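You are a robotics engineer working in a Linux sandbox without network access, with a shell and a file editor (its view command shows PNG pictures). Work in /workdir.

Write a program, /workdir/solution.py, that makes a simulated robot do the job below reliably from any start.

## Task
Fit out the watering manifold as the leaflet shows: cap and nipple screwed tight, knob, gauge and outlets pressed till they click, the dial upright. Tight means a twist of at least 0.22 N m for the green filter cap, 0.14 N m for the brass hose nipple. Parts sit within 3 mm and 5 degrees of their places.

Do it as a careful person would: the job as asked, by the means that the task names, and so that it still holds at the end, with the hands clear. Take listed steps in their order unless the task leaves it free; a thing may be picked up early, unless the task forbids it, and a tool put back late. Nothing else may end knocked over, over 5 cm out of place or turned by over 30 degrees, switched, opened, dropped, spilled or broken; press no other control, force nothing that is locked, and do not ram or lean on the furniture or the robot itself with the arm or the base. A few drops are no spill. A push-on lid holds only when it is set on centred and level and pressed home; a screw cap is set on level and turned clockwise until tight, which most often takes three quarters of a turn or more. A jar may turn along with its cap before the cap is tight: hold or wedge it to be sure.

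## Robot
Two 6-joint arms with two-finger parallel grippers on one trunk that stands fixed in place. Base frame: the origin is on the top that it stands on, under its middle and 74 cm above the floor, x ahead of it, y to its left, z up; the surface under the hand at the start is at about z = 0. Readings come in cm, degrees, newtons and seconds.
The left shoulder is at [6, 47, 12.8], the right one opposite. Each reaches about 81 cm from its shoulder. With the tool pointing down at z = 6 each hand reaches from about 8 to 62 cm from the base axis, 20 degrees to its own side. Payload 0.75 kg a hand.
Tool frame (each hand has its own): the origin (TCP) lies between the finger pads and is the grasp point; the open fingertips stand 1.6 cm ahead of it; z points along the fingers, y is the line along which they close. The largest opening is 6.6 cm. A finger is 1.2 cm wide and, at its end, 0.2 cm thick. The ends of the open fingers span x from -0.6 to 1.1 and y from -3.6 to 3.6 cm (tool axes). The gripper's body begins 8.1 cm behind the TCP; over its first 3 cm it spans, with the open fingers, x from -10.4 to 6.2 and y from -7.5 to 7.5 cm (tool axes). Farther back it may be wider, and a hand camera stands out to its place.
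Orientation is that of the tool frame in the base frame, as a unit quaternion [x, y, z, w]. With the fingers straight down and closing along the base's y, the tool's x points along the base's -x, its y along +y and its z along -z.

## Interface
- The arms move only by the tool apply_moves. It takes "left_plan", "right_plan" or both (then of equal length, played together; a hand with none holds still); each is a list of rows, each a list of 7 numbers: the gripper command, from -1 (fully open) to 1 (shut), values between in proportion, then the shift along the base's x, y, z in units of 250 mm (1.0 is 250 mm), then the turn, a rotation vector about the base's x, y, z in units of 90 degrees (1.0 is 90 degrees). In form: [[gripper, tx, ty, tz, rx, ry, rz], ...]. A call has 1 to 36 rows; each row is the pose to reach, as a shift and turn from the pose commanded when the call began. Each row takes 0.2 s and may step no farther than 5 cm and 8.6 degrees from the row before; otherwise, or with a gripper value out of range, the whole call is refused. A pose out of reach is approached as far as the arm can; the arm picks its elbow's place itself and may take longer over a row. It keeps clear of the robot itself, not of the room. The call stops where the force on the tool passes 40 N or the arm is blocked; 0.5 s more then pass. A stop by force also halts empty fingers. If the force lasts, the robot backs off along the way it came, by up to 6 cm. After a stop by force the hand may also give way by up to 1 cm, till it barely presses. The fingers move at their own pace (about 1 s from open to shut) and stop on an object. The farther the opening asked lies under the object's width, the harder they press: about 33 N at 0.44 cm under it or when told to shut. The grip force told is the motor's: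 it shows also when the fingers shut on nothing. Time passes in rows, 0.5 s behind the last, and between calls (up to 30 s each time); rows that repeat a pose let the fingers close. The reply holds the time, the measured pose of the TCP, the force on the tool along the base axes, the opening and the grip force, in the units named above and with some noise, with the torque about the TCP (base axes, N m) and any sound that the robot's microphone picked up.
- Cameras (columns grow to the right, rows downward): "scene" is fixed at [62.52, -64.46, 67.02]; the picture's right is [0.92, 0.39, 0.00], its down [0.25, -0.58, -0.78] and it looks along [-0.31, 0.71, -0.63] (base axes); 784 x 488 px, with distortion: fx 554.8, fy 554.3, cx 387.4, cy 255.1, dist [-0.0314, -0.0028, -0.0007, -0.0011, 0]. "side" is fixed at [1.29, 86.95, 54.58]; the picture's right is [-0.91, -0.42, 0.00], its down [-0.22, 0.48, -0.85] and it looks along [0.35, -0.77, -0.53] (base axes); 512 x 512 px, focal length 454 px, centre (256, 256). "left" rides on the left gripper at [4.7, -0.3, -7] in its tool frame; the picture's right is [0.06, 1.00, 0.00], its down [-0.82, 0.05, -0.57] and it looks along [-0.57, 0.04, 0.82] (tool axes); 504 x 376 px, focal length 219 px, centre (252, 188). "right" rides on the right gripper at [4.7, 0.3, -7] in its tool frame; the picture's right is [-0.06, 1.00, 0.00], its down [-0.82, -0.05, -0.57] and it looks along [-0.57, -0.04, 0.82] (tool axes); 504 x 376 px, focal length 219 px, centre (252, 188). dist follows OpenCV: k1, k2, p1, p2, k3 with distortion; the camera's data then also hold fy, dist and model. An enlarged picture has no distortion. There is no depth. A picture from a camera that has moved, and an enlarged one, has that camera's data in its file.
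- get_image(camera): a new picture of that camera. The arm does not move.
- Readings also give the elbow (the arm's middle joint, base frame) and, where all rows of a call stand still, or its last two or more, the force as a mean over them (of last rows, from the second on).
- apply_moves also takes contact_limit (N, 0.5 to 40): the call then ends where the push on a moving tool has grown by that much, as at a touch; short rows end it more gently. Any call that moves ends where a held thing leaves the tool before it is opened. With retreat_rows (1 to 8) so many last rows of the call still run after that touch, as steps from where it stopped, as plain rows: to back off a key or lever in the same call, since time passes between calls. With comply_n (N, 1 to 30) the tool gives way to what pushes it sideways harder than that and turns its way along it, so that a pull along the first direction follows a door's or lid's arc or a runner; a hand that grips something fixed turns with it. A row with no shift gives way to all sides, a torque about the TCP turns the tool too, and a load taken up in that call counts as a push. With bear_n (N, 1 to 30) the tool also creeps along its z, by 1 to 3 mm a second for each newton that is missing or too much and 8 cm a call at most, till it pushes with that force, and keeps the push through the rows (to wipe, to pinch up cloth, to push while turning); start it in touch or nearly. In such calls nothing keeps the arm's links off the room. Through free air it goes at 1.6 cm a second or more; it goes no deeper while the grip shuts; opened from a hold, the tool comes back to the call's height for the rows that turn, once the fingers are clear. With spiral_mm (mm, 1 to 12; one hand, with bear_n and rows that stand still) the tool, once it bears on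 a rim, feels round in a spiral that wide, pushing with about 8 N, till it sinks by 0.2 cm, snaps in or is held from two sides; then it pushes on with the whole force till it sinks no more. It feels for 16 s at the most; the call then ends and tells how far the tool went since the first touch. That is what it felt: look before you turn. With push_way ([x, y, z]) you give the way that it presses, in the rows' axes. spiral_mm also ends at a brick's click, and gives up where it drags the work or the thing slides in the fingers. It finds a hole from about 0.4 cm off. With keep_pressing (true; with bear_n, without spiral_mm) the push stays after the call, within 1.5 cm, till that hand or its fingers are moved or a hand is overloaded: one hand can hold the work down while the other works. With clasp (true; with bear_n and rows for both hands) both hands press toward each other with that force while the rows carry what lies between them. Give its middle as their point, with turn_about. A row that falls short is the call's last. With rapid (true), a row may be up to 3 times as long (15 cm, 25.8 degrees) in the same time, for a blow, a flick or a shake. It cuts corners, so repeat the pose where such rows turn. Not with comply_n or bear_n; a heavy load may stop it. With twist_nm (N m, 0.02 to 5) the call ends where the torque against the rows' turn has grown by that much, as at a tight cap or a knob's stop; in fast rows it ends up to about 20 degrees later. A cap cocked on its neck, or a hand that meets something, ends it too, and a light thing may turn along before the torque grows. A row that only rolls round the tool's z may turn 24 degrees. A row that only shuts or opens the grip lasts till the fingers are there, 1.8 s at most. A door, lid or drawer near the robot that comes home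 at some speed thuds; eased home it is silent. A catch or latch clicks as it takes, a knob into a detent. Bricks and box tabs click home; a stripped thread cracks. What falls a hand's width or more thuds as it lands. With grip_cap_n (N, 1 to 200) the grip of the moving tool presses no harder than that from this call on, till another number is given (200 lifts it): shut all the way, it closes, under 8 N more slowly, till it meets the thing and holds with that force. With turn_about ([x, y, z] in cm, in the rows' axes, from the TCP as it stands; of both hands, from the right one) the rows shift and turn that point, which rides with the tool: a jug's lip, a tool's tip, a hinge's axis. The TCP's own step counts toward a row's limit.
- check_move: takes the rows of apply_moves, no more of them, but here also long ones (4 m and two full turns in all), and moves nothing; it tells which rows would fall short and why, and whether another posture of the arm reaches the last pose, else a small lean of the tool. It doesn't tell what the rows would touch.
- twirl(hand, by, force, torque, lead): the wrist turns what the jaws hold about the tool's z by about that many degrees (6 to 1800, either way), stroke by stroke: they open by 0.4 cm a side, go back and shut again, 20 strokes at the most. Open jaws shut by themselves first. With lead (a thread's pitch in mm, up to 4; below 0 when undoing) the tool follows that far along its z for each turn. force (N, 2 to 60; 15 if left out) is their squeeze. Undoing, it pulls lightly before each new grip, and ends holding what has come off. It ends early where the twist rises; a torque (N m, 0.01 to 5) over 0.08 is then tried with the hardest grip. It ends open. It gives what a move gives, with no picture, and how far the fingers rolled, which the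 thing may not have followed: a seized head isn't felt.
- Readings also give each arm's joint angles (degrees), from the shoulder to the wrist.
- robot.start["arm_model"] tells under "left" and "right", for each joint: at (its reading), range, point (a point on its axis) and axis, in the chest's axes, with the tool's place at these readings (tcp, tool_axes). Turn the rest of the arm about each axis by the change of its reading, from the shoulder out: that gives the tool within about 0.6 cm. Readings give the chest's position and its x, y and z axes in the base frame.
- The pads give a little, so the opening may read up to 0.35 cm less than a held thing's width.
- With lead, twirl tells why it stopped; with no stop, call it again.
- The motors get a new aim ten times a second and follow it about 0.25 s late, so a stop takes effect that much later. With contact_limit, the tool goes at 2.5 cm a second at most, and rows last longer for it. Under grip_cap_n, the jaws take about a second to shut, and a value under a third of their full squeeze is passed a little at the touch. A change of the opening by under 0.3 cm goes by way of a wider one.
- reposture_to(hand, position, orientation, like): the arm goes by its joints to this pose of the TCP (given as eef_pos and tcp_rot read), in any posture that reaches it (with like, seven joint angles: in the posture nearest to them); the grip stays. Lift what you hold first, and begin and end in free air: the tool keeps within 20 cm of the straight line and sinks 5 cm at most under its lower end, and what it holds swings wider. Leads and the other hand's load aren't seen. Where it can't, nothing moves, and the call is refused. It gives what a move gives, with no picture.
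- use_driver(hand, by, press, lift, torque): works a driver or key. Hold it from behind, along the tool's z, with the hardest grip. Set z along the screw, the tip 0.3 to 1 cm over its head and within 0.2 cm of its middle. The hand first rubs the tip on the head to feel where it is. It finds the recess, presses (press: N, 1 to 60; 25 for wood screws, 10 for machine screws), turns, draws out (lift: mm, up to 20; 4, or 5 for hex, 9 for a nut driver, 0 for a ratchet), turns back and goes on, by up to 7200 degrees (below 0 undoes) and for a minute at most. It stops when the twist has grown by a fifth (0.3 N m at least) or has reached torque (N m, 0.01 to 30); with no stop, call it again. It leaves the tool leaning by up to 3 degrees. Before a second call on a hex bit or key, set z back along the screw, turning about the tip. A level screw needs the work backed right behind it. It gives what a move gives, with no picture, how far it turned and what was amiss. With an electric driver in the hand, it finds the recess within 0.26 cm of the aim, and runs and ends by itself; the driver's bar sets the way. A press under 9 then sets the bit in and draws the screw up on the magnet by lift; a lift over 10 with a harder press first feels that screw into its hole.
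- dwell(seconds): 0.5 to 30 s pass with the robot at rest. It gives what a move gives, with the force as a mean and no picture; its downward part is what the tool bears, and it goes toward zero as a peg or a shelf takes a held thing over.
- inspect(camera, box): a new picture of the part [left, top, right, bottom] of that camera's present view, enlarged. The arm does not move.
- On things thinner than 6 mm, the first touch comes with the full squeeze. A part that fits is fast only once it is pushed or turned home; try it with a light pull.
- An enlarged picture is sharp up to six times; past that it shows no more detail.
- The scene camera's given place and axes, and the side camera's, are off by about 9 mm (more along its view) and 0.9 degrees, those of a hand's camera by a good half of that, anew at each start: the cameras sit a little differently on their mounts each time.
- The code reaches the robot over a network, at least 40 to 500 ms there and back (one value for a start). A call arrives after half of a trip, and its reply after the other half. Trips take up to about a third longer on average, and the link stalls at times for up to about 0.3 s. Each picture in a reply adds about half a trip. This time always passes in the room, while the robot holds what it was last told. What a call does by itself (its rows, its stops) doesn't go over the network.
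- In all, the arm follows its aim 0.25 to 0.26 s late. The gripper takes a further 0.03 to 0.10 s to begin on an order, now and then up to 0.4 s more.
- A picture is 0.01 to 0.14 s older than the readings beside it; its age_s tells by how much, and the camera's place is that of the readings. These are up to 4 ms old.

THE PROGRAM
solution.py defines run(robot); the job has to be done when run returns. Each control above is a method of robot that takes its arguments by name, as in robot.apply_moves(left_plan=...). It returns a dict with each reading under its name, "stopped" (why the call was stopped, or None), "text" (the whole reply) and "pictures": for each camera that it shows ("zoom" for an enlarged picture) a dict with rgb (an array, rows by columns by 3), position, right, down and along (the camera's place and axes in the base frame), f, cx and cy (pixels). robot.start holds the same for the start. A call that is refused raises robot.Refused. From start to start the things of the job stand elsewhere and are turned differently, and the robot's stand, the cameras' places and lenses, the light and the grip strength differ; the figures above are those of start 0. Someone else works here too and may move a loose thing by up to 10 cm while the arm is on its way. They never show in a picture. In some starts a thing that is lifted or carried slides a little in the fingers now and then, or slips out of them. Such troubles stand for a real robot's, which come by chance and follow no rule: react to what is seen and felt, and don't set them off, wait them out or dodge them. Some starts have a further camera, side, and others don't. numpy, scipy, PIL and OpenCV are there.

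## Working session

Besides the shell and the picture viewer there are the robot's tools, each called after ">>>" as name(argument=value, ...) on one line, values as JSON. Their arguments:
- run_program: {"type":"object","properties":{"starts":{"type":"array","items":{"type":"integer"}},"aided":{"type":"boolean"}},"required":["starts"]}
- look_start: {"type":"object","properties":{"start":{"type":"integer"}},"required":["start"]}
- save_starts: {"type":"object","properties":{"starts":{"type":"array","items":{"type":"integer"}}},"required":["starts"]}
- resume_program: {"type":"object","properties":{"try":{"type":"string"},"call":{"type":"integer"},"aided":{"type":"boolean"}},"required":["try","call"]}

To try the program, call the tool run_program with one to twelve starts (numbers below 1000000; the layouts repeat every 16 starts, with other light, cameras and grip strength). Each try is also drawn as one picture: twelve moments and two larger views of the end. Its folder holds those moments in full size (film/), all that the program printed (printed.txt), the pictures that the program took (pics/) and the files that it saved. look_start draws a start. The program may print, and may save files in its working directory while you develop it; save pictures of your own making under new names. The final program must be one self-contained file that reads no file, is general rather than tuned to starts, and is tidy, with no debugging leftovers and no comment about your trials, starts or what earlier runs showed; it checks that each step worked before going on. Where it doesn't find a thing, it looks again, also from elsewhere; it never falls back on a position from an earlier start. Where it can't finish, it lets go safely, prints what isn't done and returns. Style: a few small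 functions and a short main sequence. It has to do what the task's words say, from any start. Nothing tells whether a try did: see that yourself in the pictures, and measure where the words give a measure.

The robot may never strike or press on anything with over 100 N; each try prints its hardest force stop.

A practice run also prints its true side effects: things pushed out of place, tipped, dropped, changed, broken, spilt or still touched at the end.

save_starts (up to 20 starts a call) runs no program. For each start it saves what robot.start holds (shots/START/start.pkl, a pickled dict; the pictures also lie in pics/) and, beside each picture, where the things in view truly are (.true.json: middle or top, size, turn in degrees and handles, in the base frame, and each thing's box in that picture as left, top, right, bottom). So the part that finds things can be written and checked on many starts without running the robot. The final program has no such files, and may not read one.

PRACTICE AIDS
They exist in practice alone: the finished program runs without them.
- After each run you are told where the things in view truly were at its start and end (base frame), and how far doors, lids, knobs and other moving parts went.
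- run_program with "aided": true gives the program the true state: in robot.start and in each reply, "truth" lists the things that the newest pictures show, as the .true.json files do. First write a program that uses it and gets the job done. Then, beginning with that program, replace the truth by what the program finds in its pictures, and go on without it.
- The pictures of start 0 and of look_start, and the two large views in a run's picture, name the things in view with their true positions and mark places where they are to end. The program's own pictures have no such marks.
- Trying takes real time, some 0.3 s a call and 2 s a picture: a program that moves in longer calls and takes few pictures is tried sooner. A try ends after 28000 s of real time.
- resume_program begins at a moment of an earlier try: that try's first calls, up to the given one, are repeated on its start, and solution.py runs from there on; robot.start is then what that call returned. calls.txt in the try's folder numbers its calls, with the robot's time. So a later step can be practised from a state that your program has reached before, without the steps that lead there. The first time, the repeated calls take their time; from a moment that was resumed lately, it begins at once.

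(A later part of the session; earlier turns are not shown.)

View /workdir/tmp/a.png

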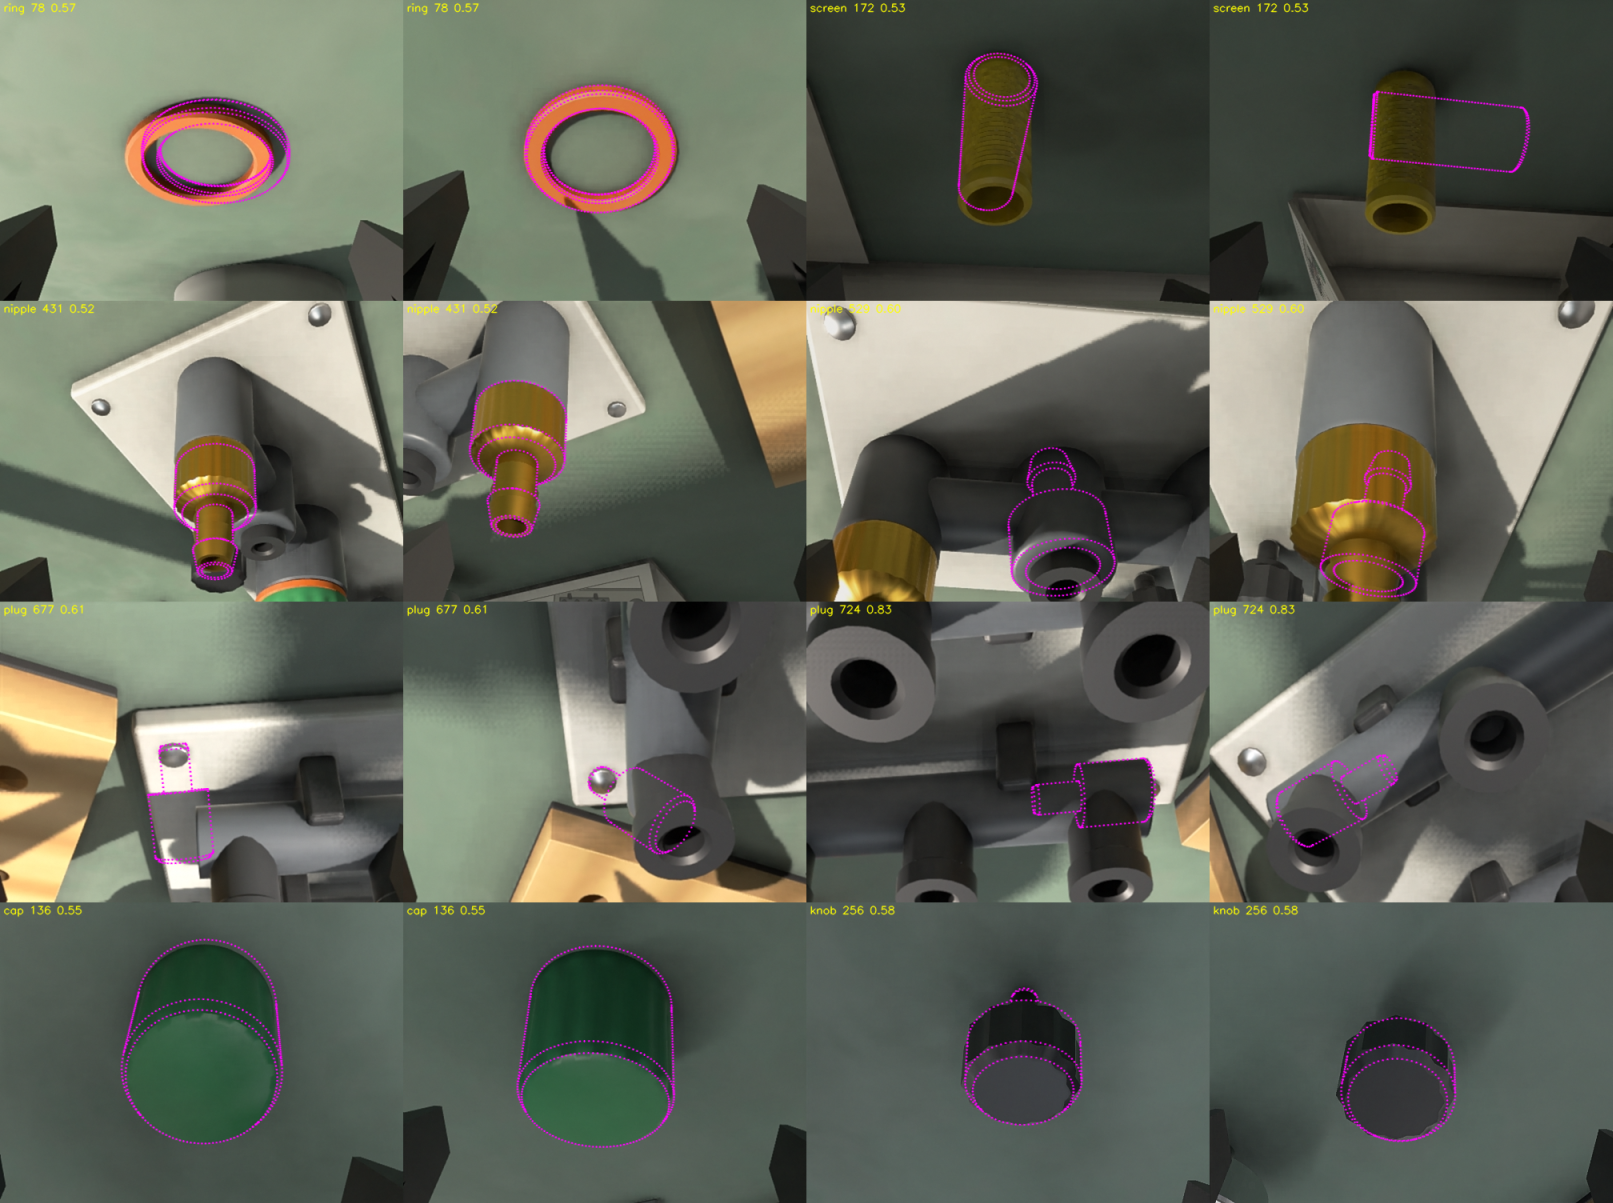

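```bash
cd /workdir/dev; wc -l src/*; cat build.sh; cat src/a_head.py src/b_vision.py
```

```text
  112 src/a_head.py
  253 src/b_vision.py
  175 src/c_arm.py
   67 src/d_calib.py
  107 src/f_room.py
  139 src/g_plan.py
  156 src/h_survey.py
  206 src/i_bench.py
  340 src/j_work.py
 1555 total
#!/bin/bash
# usage: build.sh [extra files...]  -> /workdir/solution.py with logging ; build.sh final -> clean
cd /workdir/dev
cat src/*.py | grep -v '#dev$' > lib.py
if [ "$1" == final ]; then cp lib.py ../solution.py; else cat src/*.py "$@" | sed -E 's/^( *)(say\(.*\))  #dev$/\1_safe(lambda: \2)/' | cat - devlog.py > ../solution.py; fi
python3 -m py_compile ../solution.py lib.py && wc -l ../solution.py
"""Fit out the watering manifold, guided by the two hand cameras.

The manifold serves as a calibration target for both arms. Each part is then found by colour, measured by
fitting its outline, gripped, measured again in the fingers, brought over its socket and seated.
Lengths are in cm, angles in radians, poses are 4 x 4 matrices in the base frame.
"""
from collections import Counter
from functools import lru_cache
from itertools import combinations, product
from operator import itemgetter
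from typing import NamedTuple

import cv2
import numpy as np
from numpy import radians
from numpy.linalg import inv, norm
from scipy.optimize import least_squares
from scipy.spatial.transform import Rotation

# ---------------------------------------------------------------- what the things look like

# Half sections (radius, height) of the parts, from the foot up.
STEM = [(0, 0), (.33, 0), (.38, .12), (.38, 1.2)]
PROFILES = {
    'ring': [(1.84, .08), (1.9, 0), (2.36, 0), (2.42, .08), (2.42, .38), (2.36, .48), (1.9, .48), (1.84, .38), (1.84, .08)],
    'screen': [(.95, 0), (1.12, 0), (1.22, .11), (1.22, 5.69), (1.12, 5.8), (.95, 5.8), (.95, 0)],
    'cap': [(0, 3.6), (1.86, 3.6), (1.86, 0), (2.36, 0), (2.36, 3.73), (2.21, 4), (0, 4)],
    'nipple': [(0, 1.6), (1.05, 1.6), (1.05, 0), (1.45, 0), (1.45, 1.7), (1.17, 1.92), (.62, 1.92), (.62, 3.3), (.76, 3.4),
               (.58, 4.2), (.45, 4.2), (.45, 2.5)],
    'knob': STEM + [(.92, 1.2), (.92, 1.73), (1.51, 1.73), (1.51, 3.03), (1.3, 3.3), (0, 3.3)],
    'gauge': STEM + [(.6, 1.2), (.6, 2.18), (2, 2.18), (2, 3.77), (1.91, 3.9), (1.81, 3.9), (0, 3.9)],
    'plug': STEM + [(.8, 1.2), (.8, 2.89), (.7, 3), (0, 3)],
    'dripper': STEM + [(.95, 1.2), (.95, 2.81), (.81, 3.02), (.22, 3.02), (.22, 3.6), (.31, 3.6), (.2, 4.1), (0, 4.1)],
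    'mister': STEM + [(.8, 1.2), (.8, 1.96), (.62, 2.19), (.62, 4.85), (.8, 4.97), (.8, 6.34), (.72, 6.45), (.43, 6.45),
                      (.43, 6.85), (.28, 7.1), (0, 7.1)],
}

# The manifold's frame: origin on the table under the plate's middle, y toward the nipple.
PLATE_X, PLATE_Y, PLATE_TOP = 5.45, 19.4, .8
PIPE_Z, SOCKET_TOP = 2.62, 5.4
NIPPLE_Y, KNOB_Y, FILTER_Y, GAUGE_Y = 17.15, 12.15, 6.36, .36
OUTLET_X, OUTLET_YS = 3.0, (-4.24, -8.44, -12.64, -16.84)
MOUTH = [(1, SOCKET_TOP), (.54, SOCKET_TOP), (.405, SOCKET_TOP - .11), (.405, SOCKET_TOP - 1.2)]
FILTER = [(2.39, PLATE_TOP), (2.39, 5.05), (1.61, 5.05), (1.61, 6.93), (1.29, 6.93), (1.29, 4), (0, 4)]
INLET = [(1.46, PLATE_TOP), (1.46, 4.6), (.85, 4.6), (.85, 5.8), (.58, 5.8), (.58, 4), (0, 4)]
VALVE = [(1.46, PLATE_TOP), (1.46, 4.59), (1, 4.59)] + MOUTH
RISER = [(.7, PIPE_Z), (1, 4.7)] + MOUTH
RISERS = [(x, y) for x in (-OUTLET_X, OUTLET_X) for y in OUTLET_YS] + [(0, GAUGE_Y)]
UPRIGHTS = [(FILTER, (0, FILTER_Y)), (INLET, (0, NIPPLE_Y)), (VALVE, (0, KNOB_Y))] + [(RISER, at) for at in RISERS]
PIPES = [((x, -18), (x, -2.44), .97) for x in (-OUTLET_X, OUTLET_X)] + [
    ((0, -3.65), (0, NIPPLE_Y), 1.06), ((-OUTLET_X, -3.65), (OUTLET_X, -3.65), 1)]
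BLOCK_TOP = 1.8
LEAFLET_HALF, LEAFLET_DEPTH, LEAFLET_TOP, LEAFLET_TO_WALL = 21, 15.3, 26.5, 19.5

# The leaflet's steps: a part, where its foot ends up in the manifold's frame, and the height of the socket's mouth.
FILTER_STEPS = [('ring', (0, FILTER_Y, 5.2), 6.93), ('screen', (0, FILTER_Y, 3), 6.93), ('cap', (0, FILTER_Y, 5.7), 6.93)]
OUTLETS = {'plug': [(1, 1), (-1, 2)], 'dripper': [(-1, 0), (-1, 1), (-1, 3)], 'mister': [(1, 0), (1, 2), (1, 3)]}
STEPS = FILTER_STEPS + [
    ('nipple', (0, NIPPLE_Y, 4.6), 5.8), ('knob', (0, KNOB_Y, 4.2), SOCKET_TOP), ('gauge', (0, GAUGE_Y, 4.2), SOCKET_TOP)
] + [(kind, (side * OUTLET_X, OUTLET_YS[row], 4.2), SOCKET_TOP) for kind in OUTLETS for side, row in OUTLETS[kind]]
TIGHT = {'cap': .22, 'nipple': .14}  # N m
LAID_IN = ('ring', 'screen')

X, Y, Z = np.eye(3)


class Trouble(Exception):
    """A step did not work out; the message says which."""


# ---------------------------------------------------------------- geometry

def unit(v):
    return v / np.maximum(norm(v, axis=-1, keepdims=True), 1e-12)


def turn(vector):
    return cv2.Rodrigues(np.array(vector, float))[0]


def turn_vector(matrix):
    return cv2.Rodrigues(np.ascontiguousarray(matrix))[0].ravel()


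def pose(axes=np.eye(3), place=(0, 0, 0)):
    result = np.eye(4)
    result[:3, :3], result[:3, 3] = axes, place
    return result


def put(frame, points):
    return np.asarray(points, float) @ frame[:3, :3].T + frame[:3, 3]


def shifted(frame, shift):
    return pose(frame[:3, :3], frame[:3, 3] + shift)


def nudged(frame, step):
    """The frame turned about its origin by step[:3] and shifted by step[3:]."""
    return pose(turn(step[:3]) @ frame[:3, :3], frame[:3, 3] + step[3:])


def step_between(start, end):
    return np.r_[turn_vector(end[:3, :3] @ start[:3, :3].T), end[:3, 3] - start[:3, 3]]


def tool_axes(yaw, lean):
    """Fingers down, then leaning by `lean` toward the heading `yaw`; a positive lean lowers the camera."""
    return turn(yaw * Z) @ turn((np.pi - lean) * Y)


# ---------------------------------------------------------------- fitting outlines to pictures

class Shape:
    """A thing made of turned solids (profile, origin, axis) and straight edges (start, end)."""

    def __init__(self, solids, lines=(), spacing=.15):
        bands, creases, flanks = [], [], []
        for profile, origin, axis in solids:
            profile = np.array(profile, float)
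            u = unit(np.cross(axis, [.3, .5, .1]))
            v = np.cross(axis, u)
            runs = np.diff(profile, axis=0)
            normals = unit(runs[:, ::-1] * [1, -1])
            for i, run in enumerate(runs):
                count = int(np.ceil(norm(run) / spacing)) * (normals[i, 0] > .2)
                flanks += [(len(bands), (k + .5) / count, side) for k in range(count) for side in (1, -1)]
                bands.append([*origin, *axis, *u, *v, *profile[i], *profile[i + 1], *normals[i]])
            for i in np.nonzero(profile[:, 0])[0]:
                (radius, height), normal = profile[i], unit(normals[max(i - 1, 0):i + 1].sum(0))
                angles = np.linspace(0, 2 * np.pi, max(12, int(2 * np.pi * radius / spacing)), endpoint=False)
                out = np.outer(np.cos(angles), u) + np.outer(np.sin(angles), v)
                creases.append(np.c_[origin + height * axis + radius * out, np.cross(axis, out),
                                     normal[0] * out + normal[1] * axis])
        for start, end in np.array(lines, float):
            points = np.linspace(start, end, int(norm(end - start) / spacing / 2) + 4)[1:-1]
            creases.append(np.c_[points, np.tile(np.r_[unit(end - start), Z], (len(points), 1))])
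        self.bands = np.reshape(bands, (-1, 18))
        self.flanks = np.reshape(flanks, (-1, 3))
        self.creases = np.vstack(creases)
        self.spacing, self.size = spacing, norm(self.creases[:, :3].std(0))
        middle, length = self.creases[:, :3].mean(0), np.ptp(self.creases[:, :3], axis=0) * (Y if len(lines) else Z)
        self.ends = np.array([middle - length / 2, middle + length / 2])

    def hides(self, eye, points):
        """Whether the shape lies between the eye and each point."""
        rays, axes, start = points - eye, self.bands[:, 3:6], eye - self.bands[:, :3]
        r0, z0, r1, z1, nr, nz = self.bands[:, 12:].T
        sz, dz = (start * axes).sum(1), rays @ axes.T
        ss, sd, dd = (start ** 2).sum(1) - sz ** 2, rays @ start.T - dz * sz, (rays ** 2).sum(1)[:, None] - dz ** 2
        k, m = nr * r0 + nz * (z0 - sz), -nz * dz
        a, b, c = nr ** 2 * dd - m * m, nr ** 2 * sd - k * m, nr ** 2 * ss - k * k
        hidden = np.zeros(len(points), bool)
        with np.errstate(all='ignore'):
            root = np.sqrt(np.where(abs(nr) < 1e-3, 0, b * b - a * c))
            for t in ((root - b) / a, (-root - b) / a):
                r, z = np.sqrt(ss + 2 * t * sd + t * t * dd) - r0, sz + t * dz - z0
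                along = (r * (r1 - r0) + z * (z1 - z0)) / ((r1 - r0) ** 2 + (z1 - z0) ** 2)
                hidden |= ((t > 0) & (t < 1) & (along >= 0) & (along <= 1) & (abs(nr * r + nz * z) < 5e-3)).any(1)
        return hidden

    def outline(self, eye):
        """Rows of point, tangent and surface normal along all creases and all silhouettes seen from the eye."""
        band = self.bands[self.flanks[:, 0].astype(int)]
        origin, axis, u, v = np.split(band[:, :12], 4, axis=1)
        r0, z0, r1, z1, nr, nz = np.split(band[:, 12:], 6, axis=1)
        x, y, z = (((eye - origin) * e).sum(1, keepdims=True) for e in (u, v, axis))
        cosine = (nr * r0 + nz * (z0 - z)) / (nr * np.hypot(x, y) + 1e-9)
        angle = np.arctan2(y, x) + self.flanks[:, 2:] * np.arccos(np.clip(cosine, -1, 1))
        out = np.cos(angle) * u + np.sin(angle) * v
        run = (z1 - z0) * axis + (r1 - r0) * out
        rows = np.c_[origin + z0 * axis + r0 * out + self.flanks[:, 1:2] * run, unit(run), nr * out + nz * axis]
        return np.vstack([self.creases, rows[abs(cosine[:, 0]) < 1]])

    def edges(self, picture, frame):
        """The outline points that the picture can show (in the shape's frame) and their normals in the picture."""
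        eye = picture.camera[:3, 3]
        rows = self.outline(put(inv(frame), eye))
        rows = rows[picture.shows(put(frame, rows[:, :3]))]
        for shape, place in [(self, frame)] + picture.blockers:
            rows = rows[~shape.hides(put(inv(place), eye), put(inv(place) @ frame, rows[:, :3] + .015 * rows[:, 6:]))]
        here, next_to = (picture.project(put(frame, rows[:, :3] + k * rows[:, 3:6]))[0] for k in (0, .01))
        return rows[:, :3], unit(next_to - here)[:, ::-1] * [1, -1]


def manifold_shape():
    solids = [(profile, np.r_[at, 0], Z) for profile, at in UPRIGHTS]
    for start, end, radius in PIPES:
        run = np.r_[np.subtract(end, start), 0]
        solids.append(([(0, 0), (radius, 0), (radius, norm(run)), (0, norm(run))], np.r_[start, PIPE_Z], unit(run)))
    corners = [(x * PLATE_X, y * PLATE_Y, PLATE_TOP) for x, y in ((-1, -1), (1, -1), (1, 1), (-1, 1))]
    return Shape(solids, [(corners[i - 1], corners[i]) for i in range(4)], .25)


MANIFOLD = manifold_shape()
LEAFLET_CORNERS = [(0, -LEAFLET_HALF, .2), (0, LEAFLET_HALF, .2), (LEAFLET_DEPTH, LEAFLET_HALF, LEAFLET_TOP),
                   (LEAFLET_DEPTH, -LEAFLET_HALF, LEAFLET_TOP)]
LEAFLET = Shape([], [(LEAFLET_CORNERS[i - 1], LEAFLET_CORNERS[i]) for i in range(4)], .5)
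SHAPES = {kind: Shape([(profile, np.zeros(3), Z)], spacing=.12) for kind, profile in PROFILES.items()}


def sample(image, pixels):
    return cv2.remap(image, pixels.astype(np.float32), None, cv2.INTER_LINEAR, borderMode=cv2.BORDER_REPLICATE)


class Picture:
    """A hand camera's picture, placed by the arm's calibration. `blockers` are known (shape, frame) in its view."""

    def __init__(self, data, arm):
        self.rgb, self.focal, self.centre = data['rgb'], data['f'], np.array([data['cx'], data['cy']])
        self.tone = cv2.GaussianBlur(np.log(self.rgb.astype(np.float32) + 20), (0, 0), .7)
        self.arm, self.width, self.blockers = arm, arm.width, []
        self.joints = arm.solve(camera_pose(data) @ inv(arm.design_mount))
        self.place()

    def place(self):
        self.tool = self.arm.forward(self.joints + self.arm.offsets)
        self.camera = self.tool @ self.arm.mount
        self.covered = np.zeros(self.rgb.shape[:2], np.uint8)
        for finger in both_fingers(FINGER_HULL, self.width):
            self.cover(put(self.tool, finger))

    def cover(self, points):
        cv2.fillConvexPoly(self.covered, cv2.convexHull(np.int32(self.project(points)[0])), 1)
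        self.edge_maps.cache_clear()

    def project(self, points):
        local = (points - self.camera[:3, 3]) @ self.camera[:3, :3]
        depth = np.maximum(local[..., 2], .5)
        return local[..., :2] / depth[..., None] * self.focal + self.centre, depth

    def shows(self, points):
        pixels, depth = self.project(points)
        last = np.array(self.covered.shape[::-1]) - 4
        column, row = np.moveaxis(np.clip(pixels, 0, last).astype(int), -1, 0)
        return (depth > 1) & (pixels > 3).all(-1) & (pixels < last).all(-1) & (self.covered[row, column] == 0)

    def nearest_edges(self, pixels, normals, reach):
        """For each pixel the offset along its normal to the likeliest edge, and that edge's strength (0 to 1)."""
        steps = np.arange(-np.ceil(reach) - 2, np.ceil(reach) + 2.1)
        line = pixels[:, None] + steps[:, None] * normals[:, None]
        tone = sum(sample(self.tone, line + k * normals[:, None, ::-1] * [1, -1]) for k in (-1.5, 0, 1.5)) / 3
        slope = norm(tone[:, 2:] - tone[:, :-2], axis=2) / 2
        before, here, after = slope[:, :-2], slope[:, 1:-1], slope[:, 2:]
        peak = (here > before) & (here >= after) & (here > .02)
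        offset = steps[2:-2] + peak * (before - after) / np.minimum(2 * (before - 2 * here + after), -1e-9)
        strength = peak * np.minimum(here / .15, 1)
        best = np.arange(len(pixels)), (strength * np.exp(-(offset / reach) ** 2)).argmax(1)
        return offset[best], strength[best]

    @lru_cache(14)
    def edge_maps(self, blur):
        """How much of an edge there is at each pixel, for eight directions of its normal."""
        tone = cv2.GaussianBlur(self.tone, (0, 0), blur)
        dx, dy = cv2.Sobel(tone, -1, 1, 0) * blur / 8, cv2.Sobel(tone, -1, 0, 1) * blur / 8
        xx, xy, yy = (dx * dx).sum(2), (dx * dy).sum(2), (dy * dy).sum(2)
        angles = np.arange(8, dtype=np.float32)[:, None, None] * np.pi / 4
        slopes = np.sqrt(abs(xx + yy + (xx - yy) * np.cos(angles) + 2 * xy * np.sin(angles)) / 2)
        return np.clip(slopes - np.roll(slopes, 4, axis=0), 0, .07) * (self.covered == 0)

    def edge_scores(self, points, normals, motions, grain):
        """How well an outline lies on edges after each of some motions, give or take `grain` cm."""
        blur = max(1, grain * self.focal / np.median(self.project(points)[1]))
        maps = self.edge_maps(1.4 ** round(np.log(blur) / np.log(1.4)))
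        views = np.float32(np.diag([self.focal, self.focal, 1]) @ inv(self.camera)[:3] @ motions)
        bins, scores = np.round(np.arctan2(normals[:, 1], normals[:, 0]) / np.pi * 8).astype(int) % 8, []
        for some in np.array_split(views, len(views) // 500 + 1):
            x, y, depth = np.moveaxis(some @ np.float32(np.c_[points, np.ones(len(points))].T), 1, 0)
            column, row = (np.clip(v / depth + np.float32(c + .5), 0, last - 1).astype(np.int32)
                           for v, c, last in zip((x, y), self.centre, maps.shape[:0:-1]))
            scores.append(maps[bins, row, column].sum(1))
        return np.concatenate(scores)


def camera_pose(data):
    u, _, vt = np.linalg.svd(np.array([data['right'], data['down'], data['along']]).T)
    return pose(u @ vt, data['position'])


def search(shape, frame, pictures, spans, count, axes, grains):
    """Unlike frames within +-spans (about and along `axes`) at which the outline lies well on edges, best first.

    The search goes from coarse to fine through `grains` (cm).
    """
    outlines = [(picture, *shape.edges(picture, frame)) for picture in pictures]
    every = max(1, sum(len(points) for _, points, _ in outlines) // 240)
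    outlines = [(picture, put(frame, points[::every]), normals[::every])
                for picture, points, normals in outlines if len(points) > 20]
    if not outlines:
        return []
    pivot = np.vstack([points for _, points, _ in outlines]).mean(0)
    ends = (np.c_[put(frame, shape.ends), np.ones(2)]).T
    random, spans = np.random.default_rng(count), np.array(spans, float)
    steps = random.uniform(-1, 1, (count, 6)) * spans
    for grain, keep in zip(grains, np.linspace(50, 10, len(grains)).astype(int)):
        motions = np.tile(np.eye(4), (len(steps), 1, 1))
        motions[:, :3, :3] = Rotation.from_rotvec(steps[:, :3] @ axes.T).as_matrix()
        motions[:, :3, 3] = pivot + steps[:, 3:] @ axes.T - motions[:, :3, :3] @ pivot
        scores = sum(picture.edge_scores(*outline, motions, grain) for picture, *outline in outlines)
        order, places, best = np.argsort(-scores)[:800], (motions @ ends)[:, :3], []
        places = np.hstack([np.diag([1, 1, .2]) @ picture.camera[:3, :3].T @ places for picture in pictures[:2]])
        while len(order) and len(best) < keep:
            best.append(order[0])
            order = order[norm(places[order] - places[order[0]], axis=1).max(1) > 1.5 * grain]
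        jitter = np.minimum(spans / 2, np.repeat([grain / shape.size, grain], 3))
        around = np.repeat(steps[best], 2000 // keep, 0)
        steps = np.vstack([steps[best], np.clip(around + random.normal(size=around.shape) * jitter, -1.5 * spans, 1.5 * spans)])
    return list(motions[best] @ frame)


def fit(shape, frame, pictures, reaches, doubt, axes=np.eye(3)):
    """Pull the shape's outline onto the pictures' edges, searching ever nearer (`reaches`, cm).

    `doubt` holds how far the given frame may be off about and along `axes`. Returns the frame, the share
    of the outline that lies on edges, and the information matrix of the fit.
    """
    root = np.kron(np.eye(2), axes) / doubt
    first, stiffness = frame, root @ root.T
    share, information = 0., np.zeros((6, 6))
    for reach in reaches:
        matches = []
        for picture in pictures:
            points, normals = shape.edges(picture, frame)
            if len(points) > 10:
                pixels, depth = picture.project(put(frame, points))
                scale = picture.focal / np.median(depth)
                near = np.clip(reach * scale, 1.5, 25)
                offset, strength = picture.nearest_edges(pixels, normals, near)
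                matches.append((picture, points, normals, pixels + offset[:, None] * normals, strength, near / 3, scale))
        if not matches:
            return first, 0., information
        for _ in range(3):
            information, pull, on_edge = np.zeros((6, 6)), np.zeros(6), []
            for picture, points, normals, goals, strength, spread, scale in matches:
                world = put(frame, points)
                pixels, depth = picture.project(world)
                miss = ((goals - pixels) * normals).sum(1)
                slope = np.c_[normals * picture.focal, -(normals * (pixels - picture.centre)).sum(1)] / depth[:, None]
                slope = slope @ picture.camera[:3, :3].T
                slope = np.c_[np.cross(world - frame[:3, 3], slope), slope]
                weight = strength / (spread + miss ** 2 / spread) ** 2 / 10
                information += slope.T @ (slope * weight[:, None])
                pull += slope.T @ (weight * miss)
                on_edge.append((abs(miss) < max(.8, .04 * scale)) & (strength > 0))
            frame = nudged(frame, np.linalg.solve(information + stiffness, pull + stiffness @ step_between(frame, first)))
            share = np.concatenate(on_edge).mean()
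    return frame, share, information


def locate(shape, frame, pictures, spans, count=3000, axes=np.eye(3)):
    """Search for a shape within +-spans of a frame and fit it; returns what `fit` returns."""
    doubt = np.maximum(spans, 1e-3)
    starts = search(shape, frame, pictures, spans, count, axes, shape.spacing * np.array([1.5, 1.1, .8, .6, .4, .3]))
    reaches = shape.spacing * np.array([1.2, .8, .4])
    return max((fit(shape, start, pictures, reaches, doubt, axes) for start in [frame] + starts[:4]), key=itemgetter(1))


def polish(shape, frame, pictures, spans, axes=np.eye(3)):
    """Like `locate`, but finely and close by: this tells apart edges that lie side by side."""
    starts = search(shape, frame, pictures, spans, 8000, axes, shape.spacing * np.array([.4, .3, .2, .15]))
    reaches = shape.spacing * np.array([.5, .3])
    return max((fit(shape, start, pictures, reaches, spans, axes) for start in [frame] + starts[:3]), key=itemgetter(1))
```

```bash
cd /workdir/dev; cat src/c_arm.py src/d_calib.py src/f_room.py
```

```text
# ---------------------------------------------------------------- the arms

# A finger in the tool frame, y counted from its inner face: its outline seen from the side, and its edges
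# as the hand camera sees them.
PAD = np.array([(-2.44, 0, -5), (-.11, 0, 1.61), (.89, 0, 1.61), (1.84, 0, -3.2)])
FINGER_EDGES = np.array([[(.89, .15, 1.61), (1.4, 1.31, -.97)], [(.89, 0, 1.61), (-.11, 0, 1.61)],
                         [(-.11, 0, 1.61), (-1.28, .32, -1.7)]])
FINGER_HULL = np.array([(-.15, -.03, 1.66), (.93, -.03, 1.66), (.93, .25, 1.66), (2.05, 2.7, -3.6), (-2.6, .6, -5.2),
                        (-2.6, 4, -5.2), (1.5, 4.5, -5)])


def both_fingers(points, width):
    return [(points + [0, width / 2, 0]) * [1, side, 1] for side in (1, -1)]


class Arm:
    """One arm: its kinematics, its calibration and its moves. Poses given to it and by it are true ones."""

    def __init__(self, link, name):
        self.link, self.name, self.side = link, name, 1 if name == 'left' else -1
        model = link.reading['arm_model'][name]
        shoulder, elbow, wrist = np.array(model['point'])[[1, 3, 5]]
        self.shoulder = shoulder + [0, 0, link.reading['chest position'][2]]
        self.lengths = norm(elbow - shoulder), norm(wrist - elbow), norm(model['tcp'] - wrist)
        self.limits = radians(np.array(model['range'])[[0, 1, 3, 4, 5, 6]])
        self.limits[1:3] += (self.solve(self.read_pose())[1:3] - radians(model['at'])[[1, 3]])[:, None]
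        self.limits[[3, 4], 0], self.limits[3, 1] = radians([-100, 18]), radians(100)
        self.design_mount = self.mount = inv(self.read_pose()) @ camera_pose(link.reading['pictures'][name])
        self.offsets = np.zeros(6)
        self.opening = 6.6

    def forward(self, joints):
        waist, shoulder, elbow, twist, bend, roll = joints
        upper = turn(waist * Z) @ turn(shoulder * Y)
        fore = upper @ turn(elbow * Y)
        hand = fore @ turn(twist * Z) @ turn(bend * Y) @ turn(roll * Z)
        return pose(hand, self.shoulder + np.c_[upper[:, 2], fore[:, 2], hand[:, 2]] @ self.lengths)

    def solve(self, tool):
        """The joint angles for a tool pose; the arm is stretched out where it does not reach."""
        upper, fore, hand = self.lengths
        x, y, z = tool[:3, 3] - hand * tool[:3, 2] - self.shoulder
        elbow = np.arccos(np.clip((x * x + y * y + z * z - upper ** 2 - fore ** 2) / (2 * upper * fore), -1, 1))
        shoulder = np.arctan2(np.hypot(x, y), z) - np.arctan2(fore * np.sin(elbow), upper + fore * np.cos(elbow))
        waist = np.arctan2(y, x)
        wrist = (turn(waist * Z) @ turn((shoulder + elbow) * Y)).T @ tool[:3, :3]
        return np.array([waist, shoulder, elbow, np.arctan2(wrist[1, 2], wrist[0, 2]),
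                         np.arccos(np.clip(wrist[2, 2], -1, 1)), np.arctan2(wrist[2, 1], -wrist[2, 0])])

    def slack(self, tool):
        """How far the pose keeps the joints from their ends and from a straight elbow; negative beyond them."""
        joints = self.solve(tool)
        return min(joints[2] - radians(20), *(joints - self.limits[:, 0]), *(self.limits[:, 1] - radians(4) - joints),
                   joints[5] - self.limits[5, 0] - radians(4))

    def read_pose(self):
        reading = self.link.reading
        return pose(Rotation.from_quat(reading[self.name + '_tcp_rot']).as_matrix(), reading[self.name + '_eef_pos'])

    @property
    def tool(self):
        return self.forward(self.solve(self.read_pose()) + self.offsets)

    @property
    def width(self):
        return self.link.reading[self.name + '_width']

    @property
    def roll(self):
        return self.solve(self.read_pose())[5]

    @property
    def twist(self):
        """The torque (N m) that holds the tool back from rolling clockwise."""
        return -self.read_pose()[:3, 2] @ self.link.reading[self.name + '_moment']

    def play(self, steps, **options):
        """Run rows given as turns and shifts from the pose last commanded."""
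        rows = [[float(v) for v in (1 - self.opening / 3.3, *step[3:] / 25, *step[:3] / radians(90))] for step in steps]
        return self.link.call('apply_moves', **{self.name + '_plan': rows}, **options)

    def follow(self, tools):
        """Pass through tool poses, one a row."""
        for k in range(0, len(tools), 36):
            start = self.read_pose()
            steps = [step_between(start, self.forward(self.solve(tool) - self.offsets)) for tool in tools[k:k + 36]]
            reply = self.play(steps)
            if reply['stopped'] or 'out of reach' in reply['text']:
                break
        return reply

    def ease(self, goal, point, gain=1):
        """Back off and ease in to where `point` (tool frame) is at the goal pose.

        The joints stick, but they come to rest alike when they arrive alike, and then go on straight down.
        """
        tool = self.tool
        miss = np.r_[step_between(tool, goal)[:3], put(goal, point) - put(tool, point)] * gain
        back = np.r_[radians(3) * unit((tool[:3, 3] - self.shoulder) * [1, 1, 0]), 2.5 * Z]
        count = int(max(norm((miss + back)[3:]) / 3, norm((miss + back)[:3]) / radians(6))) + 1
        steps = [*np.linspace(0, miss + back, count + 1)[1:], *(miss + k * back for k in (1, .6, .25, .08, 0))]
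        self.demand(self.play([step - np.r_[0, 0, 0, np.cross(step[:3], tool[:3, :3] @ point)] for step in steps]))

    def settle(self, goal, point, across=.08):
        """Ease in again and again till `point` is where it would be at the goal pose."""
        for gain in (1, 1, .7, .7, .7):
            miss = put(goal, point) - put(self.tool, point)
            if norm(miss[:2]) < across and abs(miss[2]) < .25:
                break
            self.ease(goal, point, gain)

    def sink(self, depth, pace=.5, **options):
        """Go straight down from the pose last commanded; up for a negative depth."""
        count = int(abs(depth) / pace) + 1
        return self.play([np.r_[0, 0, 0, -depth * Z] * (k + 1) / count for k in range(count)], **options)

    def spin(self, angle, depth=0, **options):
        """Roll the tool about its own axis, clockwise for a positive angle, and go down by `depth` meanwhile."""
        count, step = int(abs(angle) / radians(20)) + 1, np.r_[angle * self.read_pose()[:3, 2], -depth * Z]
        return self.play([step * (k + 1) / count for k in range(count)], **options)

    def bear(self, force, rows=6, **options):
        return self.play([np.zeros(6)] * rows, bear_n=force, push_way=[0, 0, -1], **options)

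    def demand(self, reply):
        if reply['stopped']:
            raise Trouble(f'the {self.name} arm was stopped: {reply["stopped"]}')

    def grip(self, opening, **options):
        self.opening = float(np.clip(opening, 0, 6.6))
        return self.play([np.zeros(6)], **options)

    def look(self, point=None, span=0):
        """A picture: the whole view, or enlarged to about `span` cm around a point."""
        if point is None:
            return Picture(self.link.call('get_image', camera=self.name)['pictures'][self.name], self)
        lens = self.link.lenses[self.name]
        size = np.array(lens['rgb'].shape[1::-1])
        x, y, depth = put(inv(self.tool @ self.mount), point)
        half = size / 2 / np.clip(size[1] * depth / lens['f'] / span, 1.2, 6)
        middle = np.clip(np.array([x, y]) / depth * lens['f'] + [lens['cx'], lens['cy']], half, size - half)
        box = [int(v) for v in (*middle - half, *middle + half)]
        return Picture(self.link.call('inspect', camera=self.name, box=box)['pictures']['zoom'], self)


class Link:
    """The robot, with its latest readings and the number of clicks that it has heard."""

    def __init__(self, robot):
        self.robot, self.reading, self.lenses = robot, robot.start, robot.start['pictures']
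        self.clicks = 0

    def call(self, name, **arguments):
        try:
            reply = getattr(self.robot, name)(**arguments)
        except self.robot.Refused as refusal:
            raise Trouble(f'{name} was refused: {refusal}')
        if 'left_eef_pos' in reply:
            self.reading = reply
        self.clicks += any(sound in str(reply.get('heard')) for sound in ('snap', 'click'))
        return reply


def joint_path(arm, tools, pace=1.):
    """Rows that lead through the tool poses with the joints moving evenly, easing off at the end."""
    corners = [arm.solve(tool) for tool in tools]
    joints = np.vstack([np.linspace(a, b, 12, endpoint=False) for a, b in zip(corners, corners[1:])] + corners[-1:])
    poses = [arm.forward(q) for q in joints]
    steps = np.array([step_between(a, b) for a, b in zip(poses, poses[1:])])
    rows = np.maximum(norm(steps[:, 3:], axis=1) / 4.2, norm(steps[:, :3], axis=1) / radians(7.8))
    rows = np.r_[0, np.cumsum(rows)] / pace
    marks = np.r_[np.linspace(0, max(rows[-1] - .6, 0), int(rows[-1] + .4) + 1)[1:], max(rows[-1] - .15, 0), rows[-1]]
    return [arm.forward([np.interp(mark, rows, column) for column in joints.T]) for mark in marks]


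# ---------------------------------------------------------------- calibration

class Calibration:
    """The manifold's pose, the arms' joint offsets and the cameras' mounts, from all sightings so far."""

    DOUBT = np.r_[np.tile(np.r_[radians([1.5, .7, .7, 4, 4, 4]), radians([.6] * 3), [.6] * 3], 2), 1, 50, 50, .02]

    def __init__(self, arms):
        self.arms, self.values = arms, np.zeros(28)
        self.sightings, self.fingers = {}, []
        self.guess = self.manifold = None

    def adopt(self, values):
        for arm, own in zip(self.arms, values[:24].reshape(2, 12)):
            arm.offsets, arm.mount = own[:6], nudged(arm.design_mount, own[6:])
        if self.guess is not None:
            self.manifold = nudged(self.guess, np.r_[0, 0, values[24:]])

    def miss(self, picture):
        """How far a sighting is from what the calibration predicts, in units of its own uncertainty."""
        arm, (seen, anchor, weight, _) = picture.arm, self.sightings[picture]
        camera = arm.forward(picture.joints + arm.offsets) @ arm.mount
        return weight @ step_between(camera @ seen @ anchor, self.manifold @ anchor)

    def misfit(self, values):
        self.adopt(values)
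        misses = [self.miss(picture) for picture in self.sightings]
        misses += [weight @ step_between(arm.mount @ seen, np.eye(4)) for arm, seen, weight in self.fingers]
        return np.concatenate([values / self.DOUBT] + [miss / (1 + miss @ miss / 40) ** .35 for miss in misses])

    def update(self):
        self.values = least_squares(self.misfit, self.values, x_scale=np.minimum(self.DOUBT, 1), max_nfev=8, ftol=1e-3).x
        self.adopt(self.values)

    @staticmethod
    def weight(information, transfer, noise):
        spread = transfer @ inv(information + 1e-3 * np.eye(6)) @ transfer.T + np.diag(np.repeat(noise, 3) ** 2)
        return np.linalg.cholesky(inv(spread)).T

    def note_manifold(self, picture, frame, spans, count=3000):
        """Search a picture for the manifold around a frame, and keep the best sighting of that picture."""
        picture.place()
        frame, share, information = locate(MANIFOLD, frame, [picture], spans, count)
        points, transfer = MANIFOLD.edges(picture, frame)[0], np.eye(6)
        if len(points) > 500 and share > self.sightings.get(picture, [.45])[-1]:
            if self.guess is None:
                self.guess = pose(turn(np.arctan2(frame[1, 0], frame[0, 0]) * Z), frame[:3, 3] * [1, 1, 0])
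            transfer[3:, :3] = np.cross(frame[:3, :3] @ points.mean(0), np.eye(3))
            weight = self.weight(information, transfer, (radians(.12), .03))
            self.sightings[picture] = inv(picture.camera) @ frame, pose(place=points.mean(0)), weight, share
            self.update()

    def note_fingers(self, picture):
        """Take in where a picture shows the fingertips."""
        shape = Shape([], np.vstack(both_fingers(FINGER_EDGES, picture.width)), .05)
        picture.covered[:] = 0
        frame, share, information = locate(shape, picture.tool, [picture], (.005, .005, .005, 1, 1, 1), 10000)
        if share > .6:
            weight = self.weight(information, np.kron(np.eye(2), picture.tool[:3, :3].T), (radians(.2), .015))
            self.fingers.append((picture.arm, inv(picture.camera) @ frame, weight))
            self.update()
        return share

    def agreeing(self, arm):
        return [picture for picture in self.sightings if picture.arm is arm and norm(self.miss(picture)) < 4.5]


# ---------------------------------------------------------------- keeping clear

CELL, CORNER, GRID = .25, np.array([-20., -85.]), (420, 680)
MARGINS, CROWDING = (0, .25, .5, 1, 1.75), (np.inf, 8, 4, 1.5, .4, 0)


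def cells(points):
    """Row and column of the table's grid under each point."""
    index = np.clip((np.asarray(points)[..., :2] - CORNER) / CELL + .5, 0, np.array(GRID) - 1).astype(int)
    return index[..., 0], index[..., 1]


def stamp(heights, points, radius, top):
    """Raise the height map to `top` within `radius` of the points' convex hull."""
    hull, area = cv2.convexHull(np.int32(np.c_[cells(points)][:, ::-1])), np.zeros(GRID, np.uint8)
    cv2.fillConvexPoly(area, hull, 1)
    cv2.polylines(area, [hull], True, 1, max(1, int(2 * radius / CELL + .5)))
    np.maximum(heights, area * np.float32(top), out=heights)


def surface(kind, frame=np.eye(4), count=16):
    """Points on the circles of a part's profile."""
    angles = np.linspace(0, 2 * np.pi, count, endpoint=False)
    return put(frame, [(r * x, r * y, z) for r, z in PROFILES[kind] for x, y in zip(np.cos(angles), np.sin(angles))])


def block_points(xs, ys, zs, spacing=1.3):
    """Points on the faces of a box."""
    ticks = [np.linspace(a, b, int((b - a) / spacing) + 2) for a, b in (xs, ys, zs)]
    points = np.array(list(product(*ticks)))
    return points[((points == points.min(0)) | (points == points.max(0))).any(1)]


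HAND_BODY = np.vstack([block_points((-3.8, 3.8), (-7.7, 7.7), (-11, -7.7)), block_points((3, 6.5), (-2, 2), (-8, -5.3)),
                       block_points((-10.8, 6.5), (-4, 4), (-12, -7.7), 1.7),
                       block_points((-4.5, 4.5), (-4.5, 4.5), (-23, -13), 3)])
FINGER_BODY = np.array([(-.11 - .35 * back + x * (1 + .55 * back), y * (.15 + .45 * back), 1.61 - back)
                        for back in (0, .5, 1, 1.7, 2.5, 3.5, 4.5, 6, 7.5) for x in (0, .5, 1) for y in (0, .5, 1)])


def hand_points(opening):
    return np.vstack([HAND_BODY, *both_fingers(FINGER_BODY, opening)])


class Room:
    """The heights of everything that the hands must keep off, widened by several margins."""

    def __init__(self, heights):
        kernels = [cv2.getStructuringElement(cv2.MORPH_ELLIPSE, (2 * int(m / CELL) + 1,) * 2) for m in MARGINS]
        self.heights, self.widened = heights, np.array([cv2.dilate(heights, kernel) for kernel in kernels])

    def clearance(self, points):
        """How many of the margins the points keep."""
        return int((self.widened[(slice(None), *cells(points))] <= points[:, 2]).all(1).sum())


def fixed_heights(arms, manifold, leaflets):
    """The robot, the manifold, the leaflets, the wall behind them, and the neighbours' things at both ends."""
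    x, y = np.float32(CORNER[:, None, None] + CELL * np.indices(GRID))
    wall = min(leaflet[0, 3] for leaflet in leaflets) + LEAFLET_TO_WALL - 1
    heights = np.select([x > wall, y > 61, y < -53], [99, 9, 10])
    for leaflet in leaflets:
        behind, beside = np.moveaxis(put(inv(leaflet), np.dstack([x, y, 0 * x]))[..., :2], 2, 0)
        slope = np.minimum((behind + 1) / LEAFLET_DEPTH, 1) * LEAFLET_TOP
        heights = np.float32(np.maximum(heights, slope * (abs(beside) < LEAFLET_HALF + .7)))
    stamp(heights, [(0, 0)], 5.5, 5)
    stamp(heights, [(0, 0), (-10, 0)], 4, 99)
    for arm in arms:
        for radius, top in ((10.8, 1), (7.5, 18)):
            stamp(heights, [arm.shoulder], radius, top)
    if manifold is not None:
        stamp(heights, put(manifold, list(product((-PLATE_X, PLATE_X), (-PLATE_Y, PLATE_Y), [0]))), 0, PLATE_TOP)
        for start, end, radius in PIPES:
            stamp(heights, put(manifold, [(*start, 0), (*end, 0)]), radius, PIPE_Z + radius)
        for profile, at in UPRIGHTS:
            for radius, top in profile[1:4:2]:
                stamp(heights, put(manifold, [(*at, 0)]), radius, top)
    return heights


def raised(arm, tool, height):
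    """A reachable pose at `height`, as nearly over the given one as can be."""
    outward = unit((tool[:3, 3] - arm.shoulder) * [1, 1, 0])
    poses = [shifted(tool, max(height - tool[2, 3], 0) * Z + k * outward) for k in sorted(range(-20, 11), key=abs)]
    return next((each for each in poses if arm.slack(each) > -radians(3)), tool)


def travel(arm, goal, room, load=np.zeros((0, 3))):
    """Move to a tool pose by whichever of several ways keeps the hand and its load clearest."""
    points = np.vstack([hand_points(max(arm.width, arm.opening)), load])
    middle = pose(tool_axes(0, 0), (30, 25 * arm.side, 24))

    def cost(way):
        tools = joint_path(arm, way, .4)
        crowding = np.array([len(MARGINS) - room.clearance(put(tool, points) - 1.5 * Z) for tool in tools])
        return (crowding ** 2).sum() + .05 * len(tools)

    for heights in ((0, 15, 20, 26), (0, 15, 20), (0, 15)):
        ways = [[arm.tool, raised(arm, arm.tool, height), *via, raised(arm, goal, height), goal]
                for via in ([], [middle]) for height in heights]
        arm.demand(arm.follow(joint_path(arm, min(ways, key=cost))))
        if norm(arm.tool[:3, 3] - goal[:3, 3]) < 3 and norm(step_between(arm.tool, goal)[:3]) < radians(10):
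            return
        say('   not arrived', step_between(arm.tool, goal), 'call', len(LOG))  #dev
    raise Trouble(f'the {arm.name} arm did not arrive')
```

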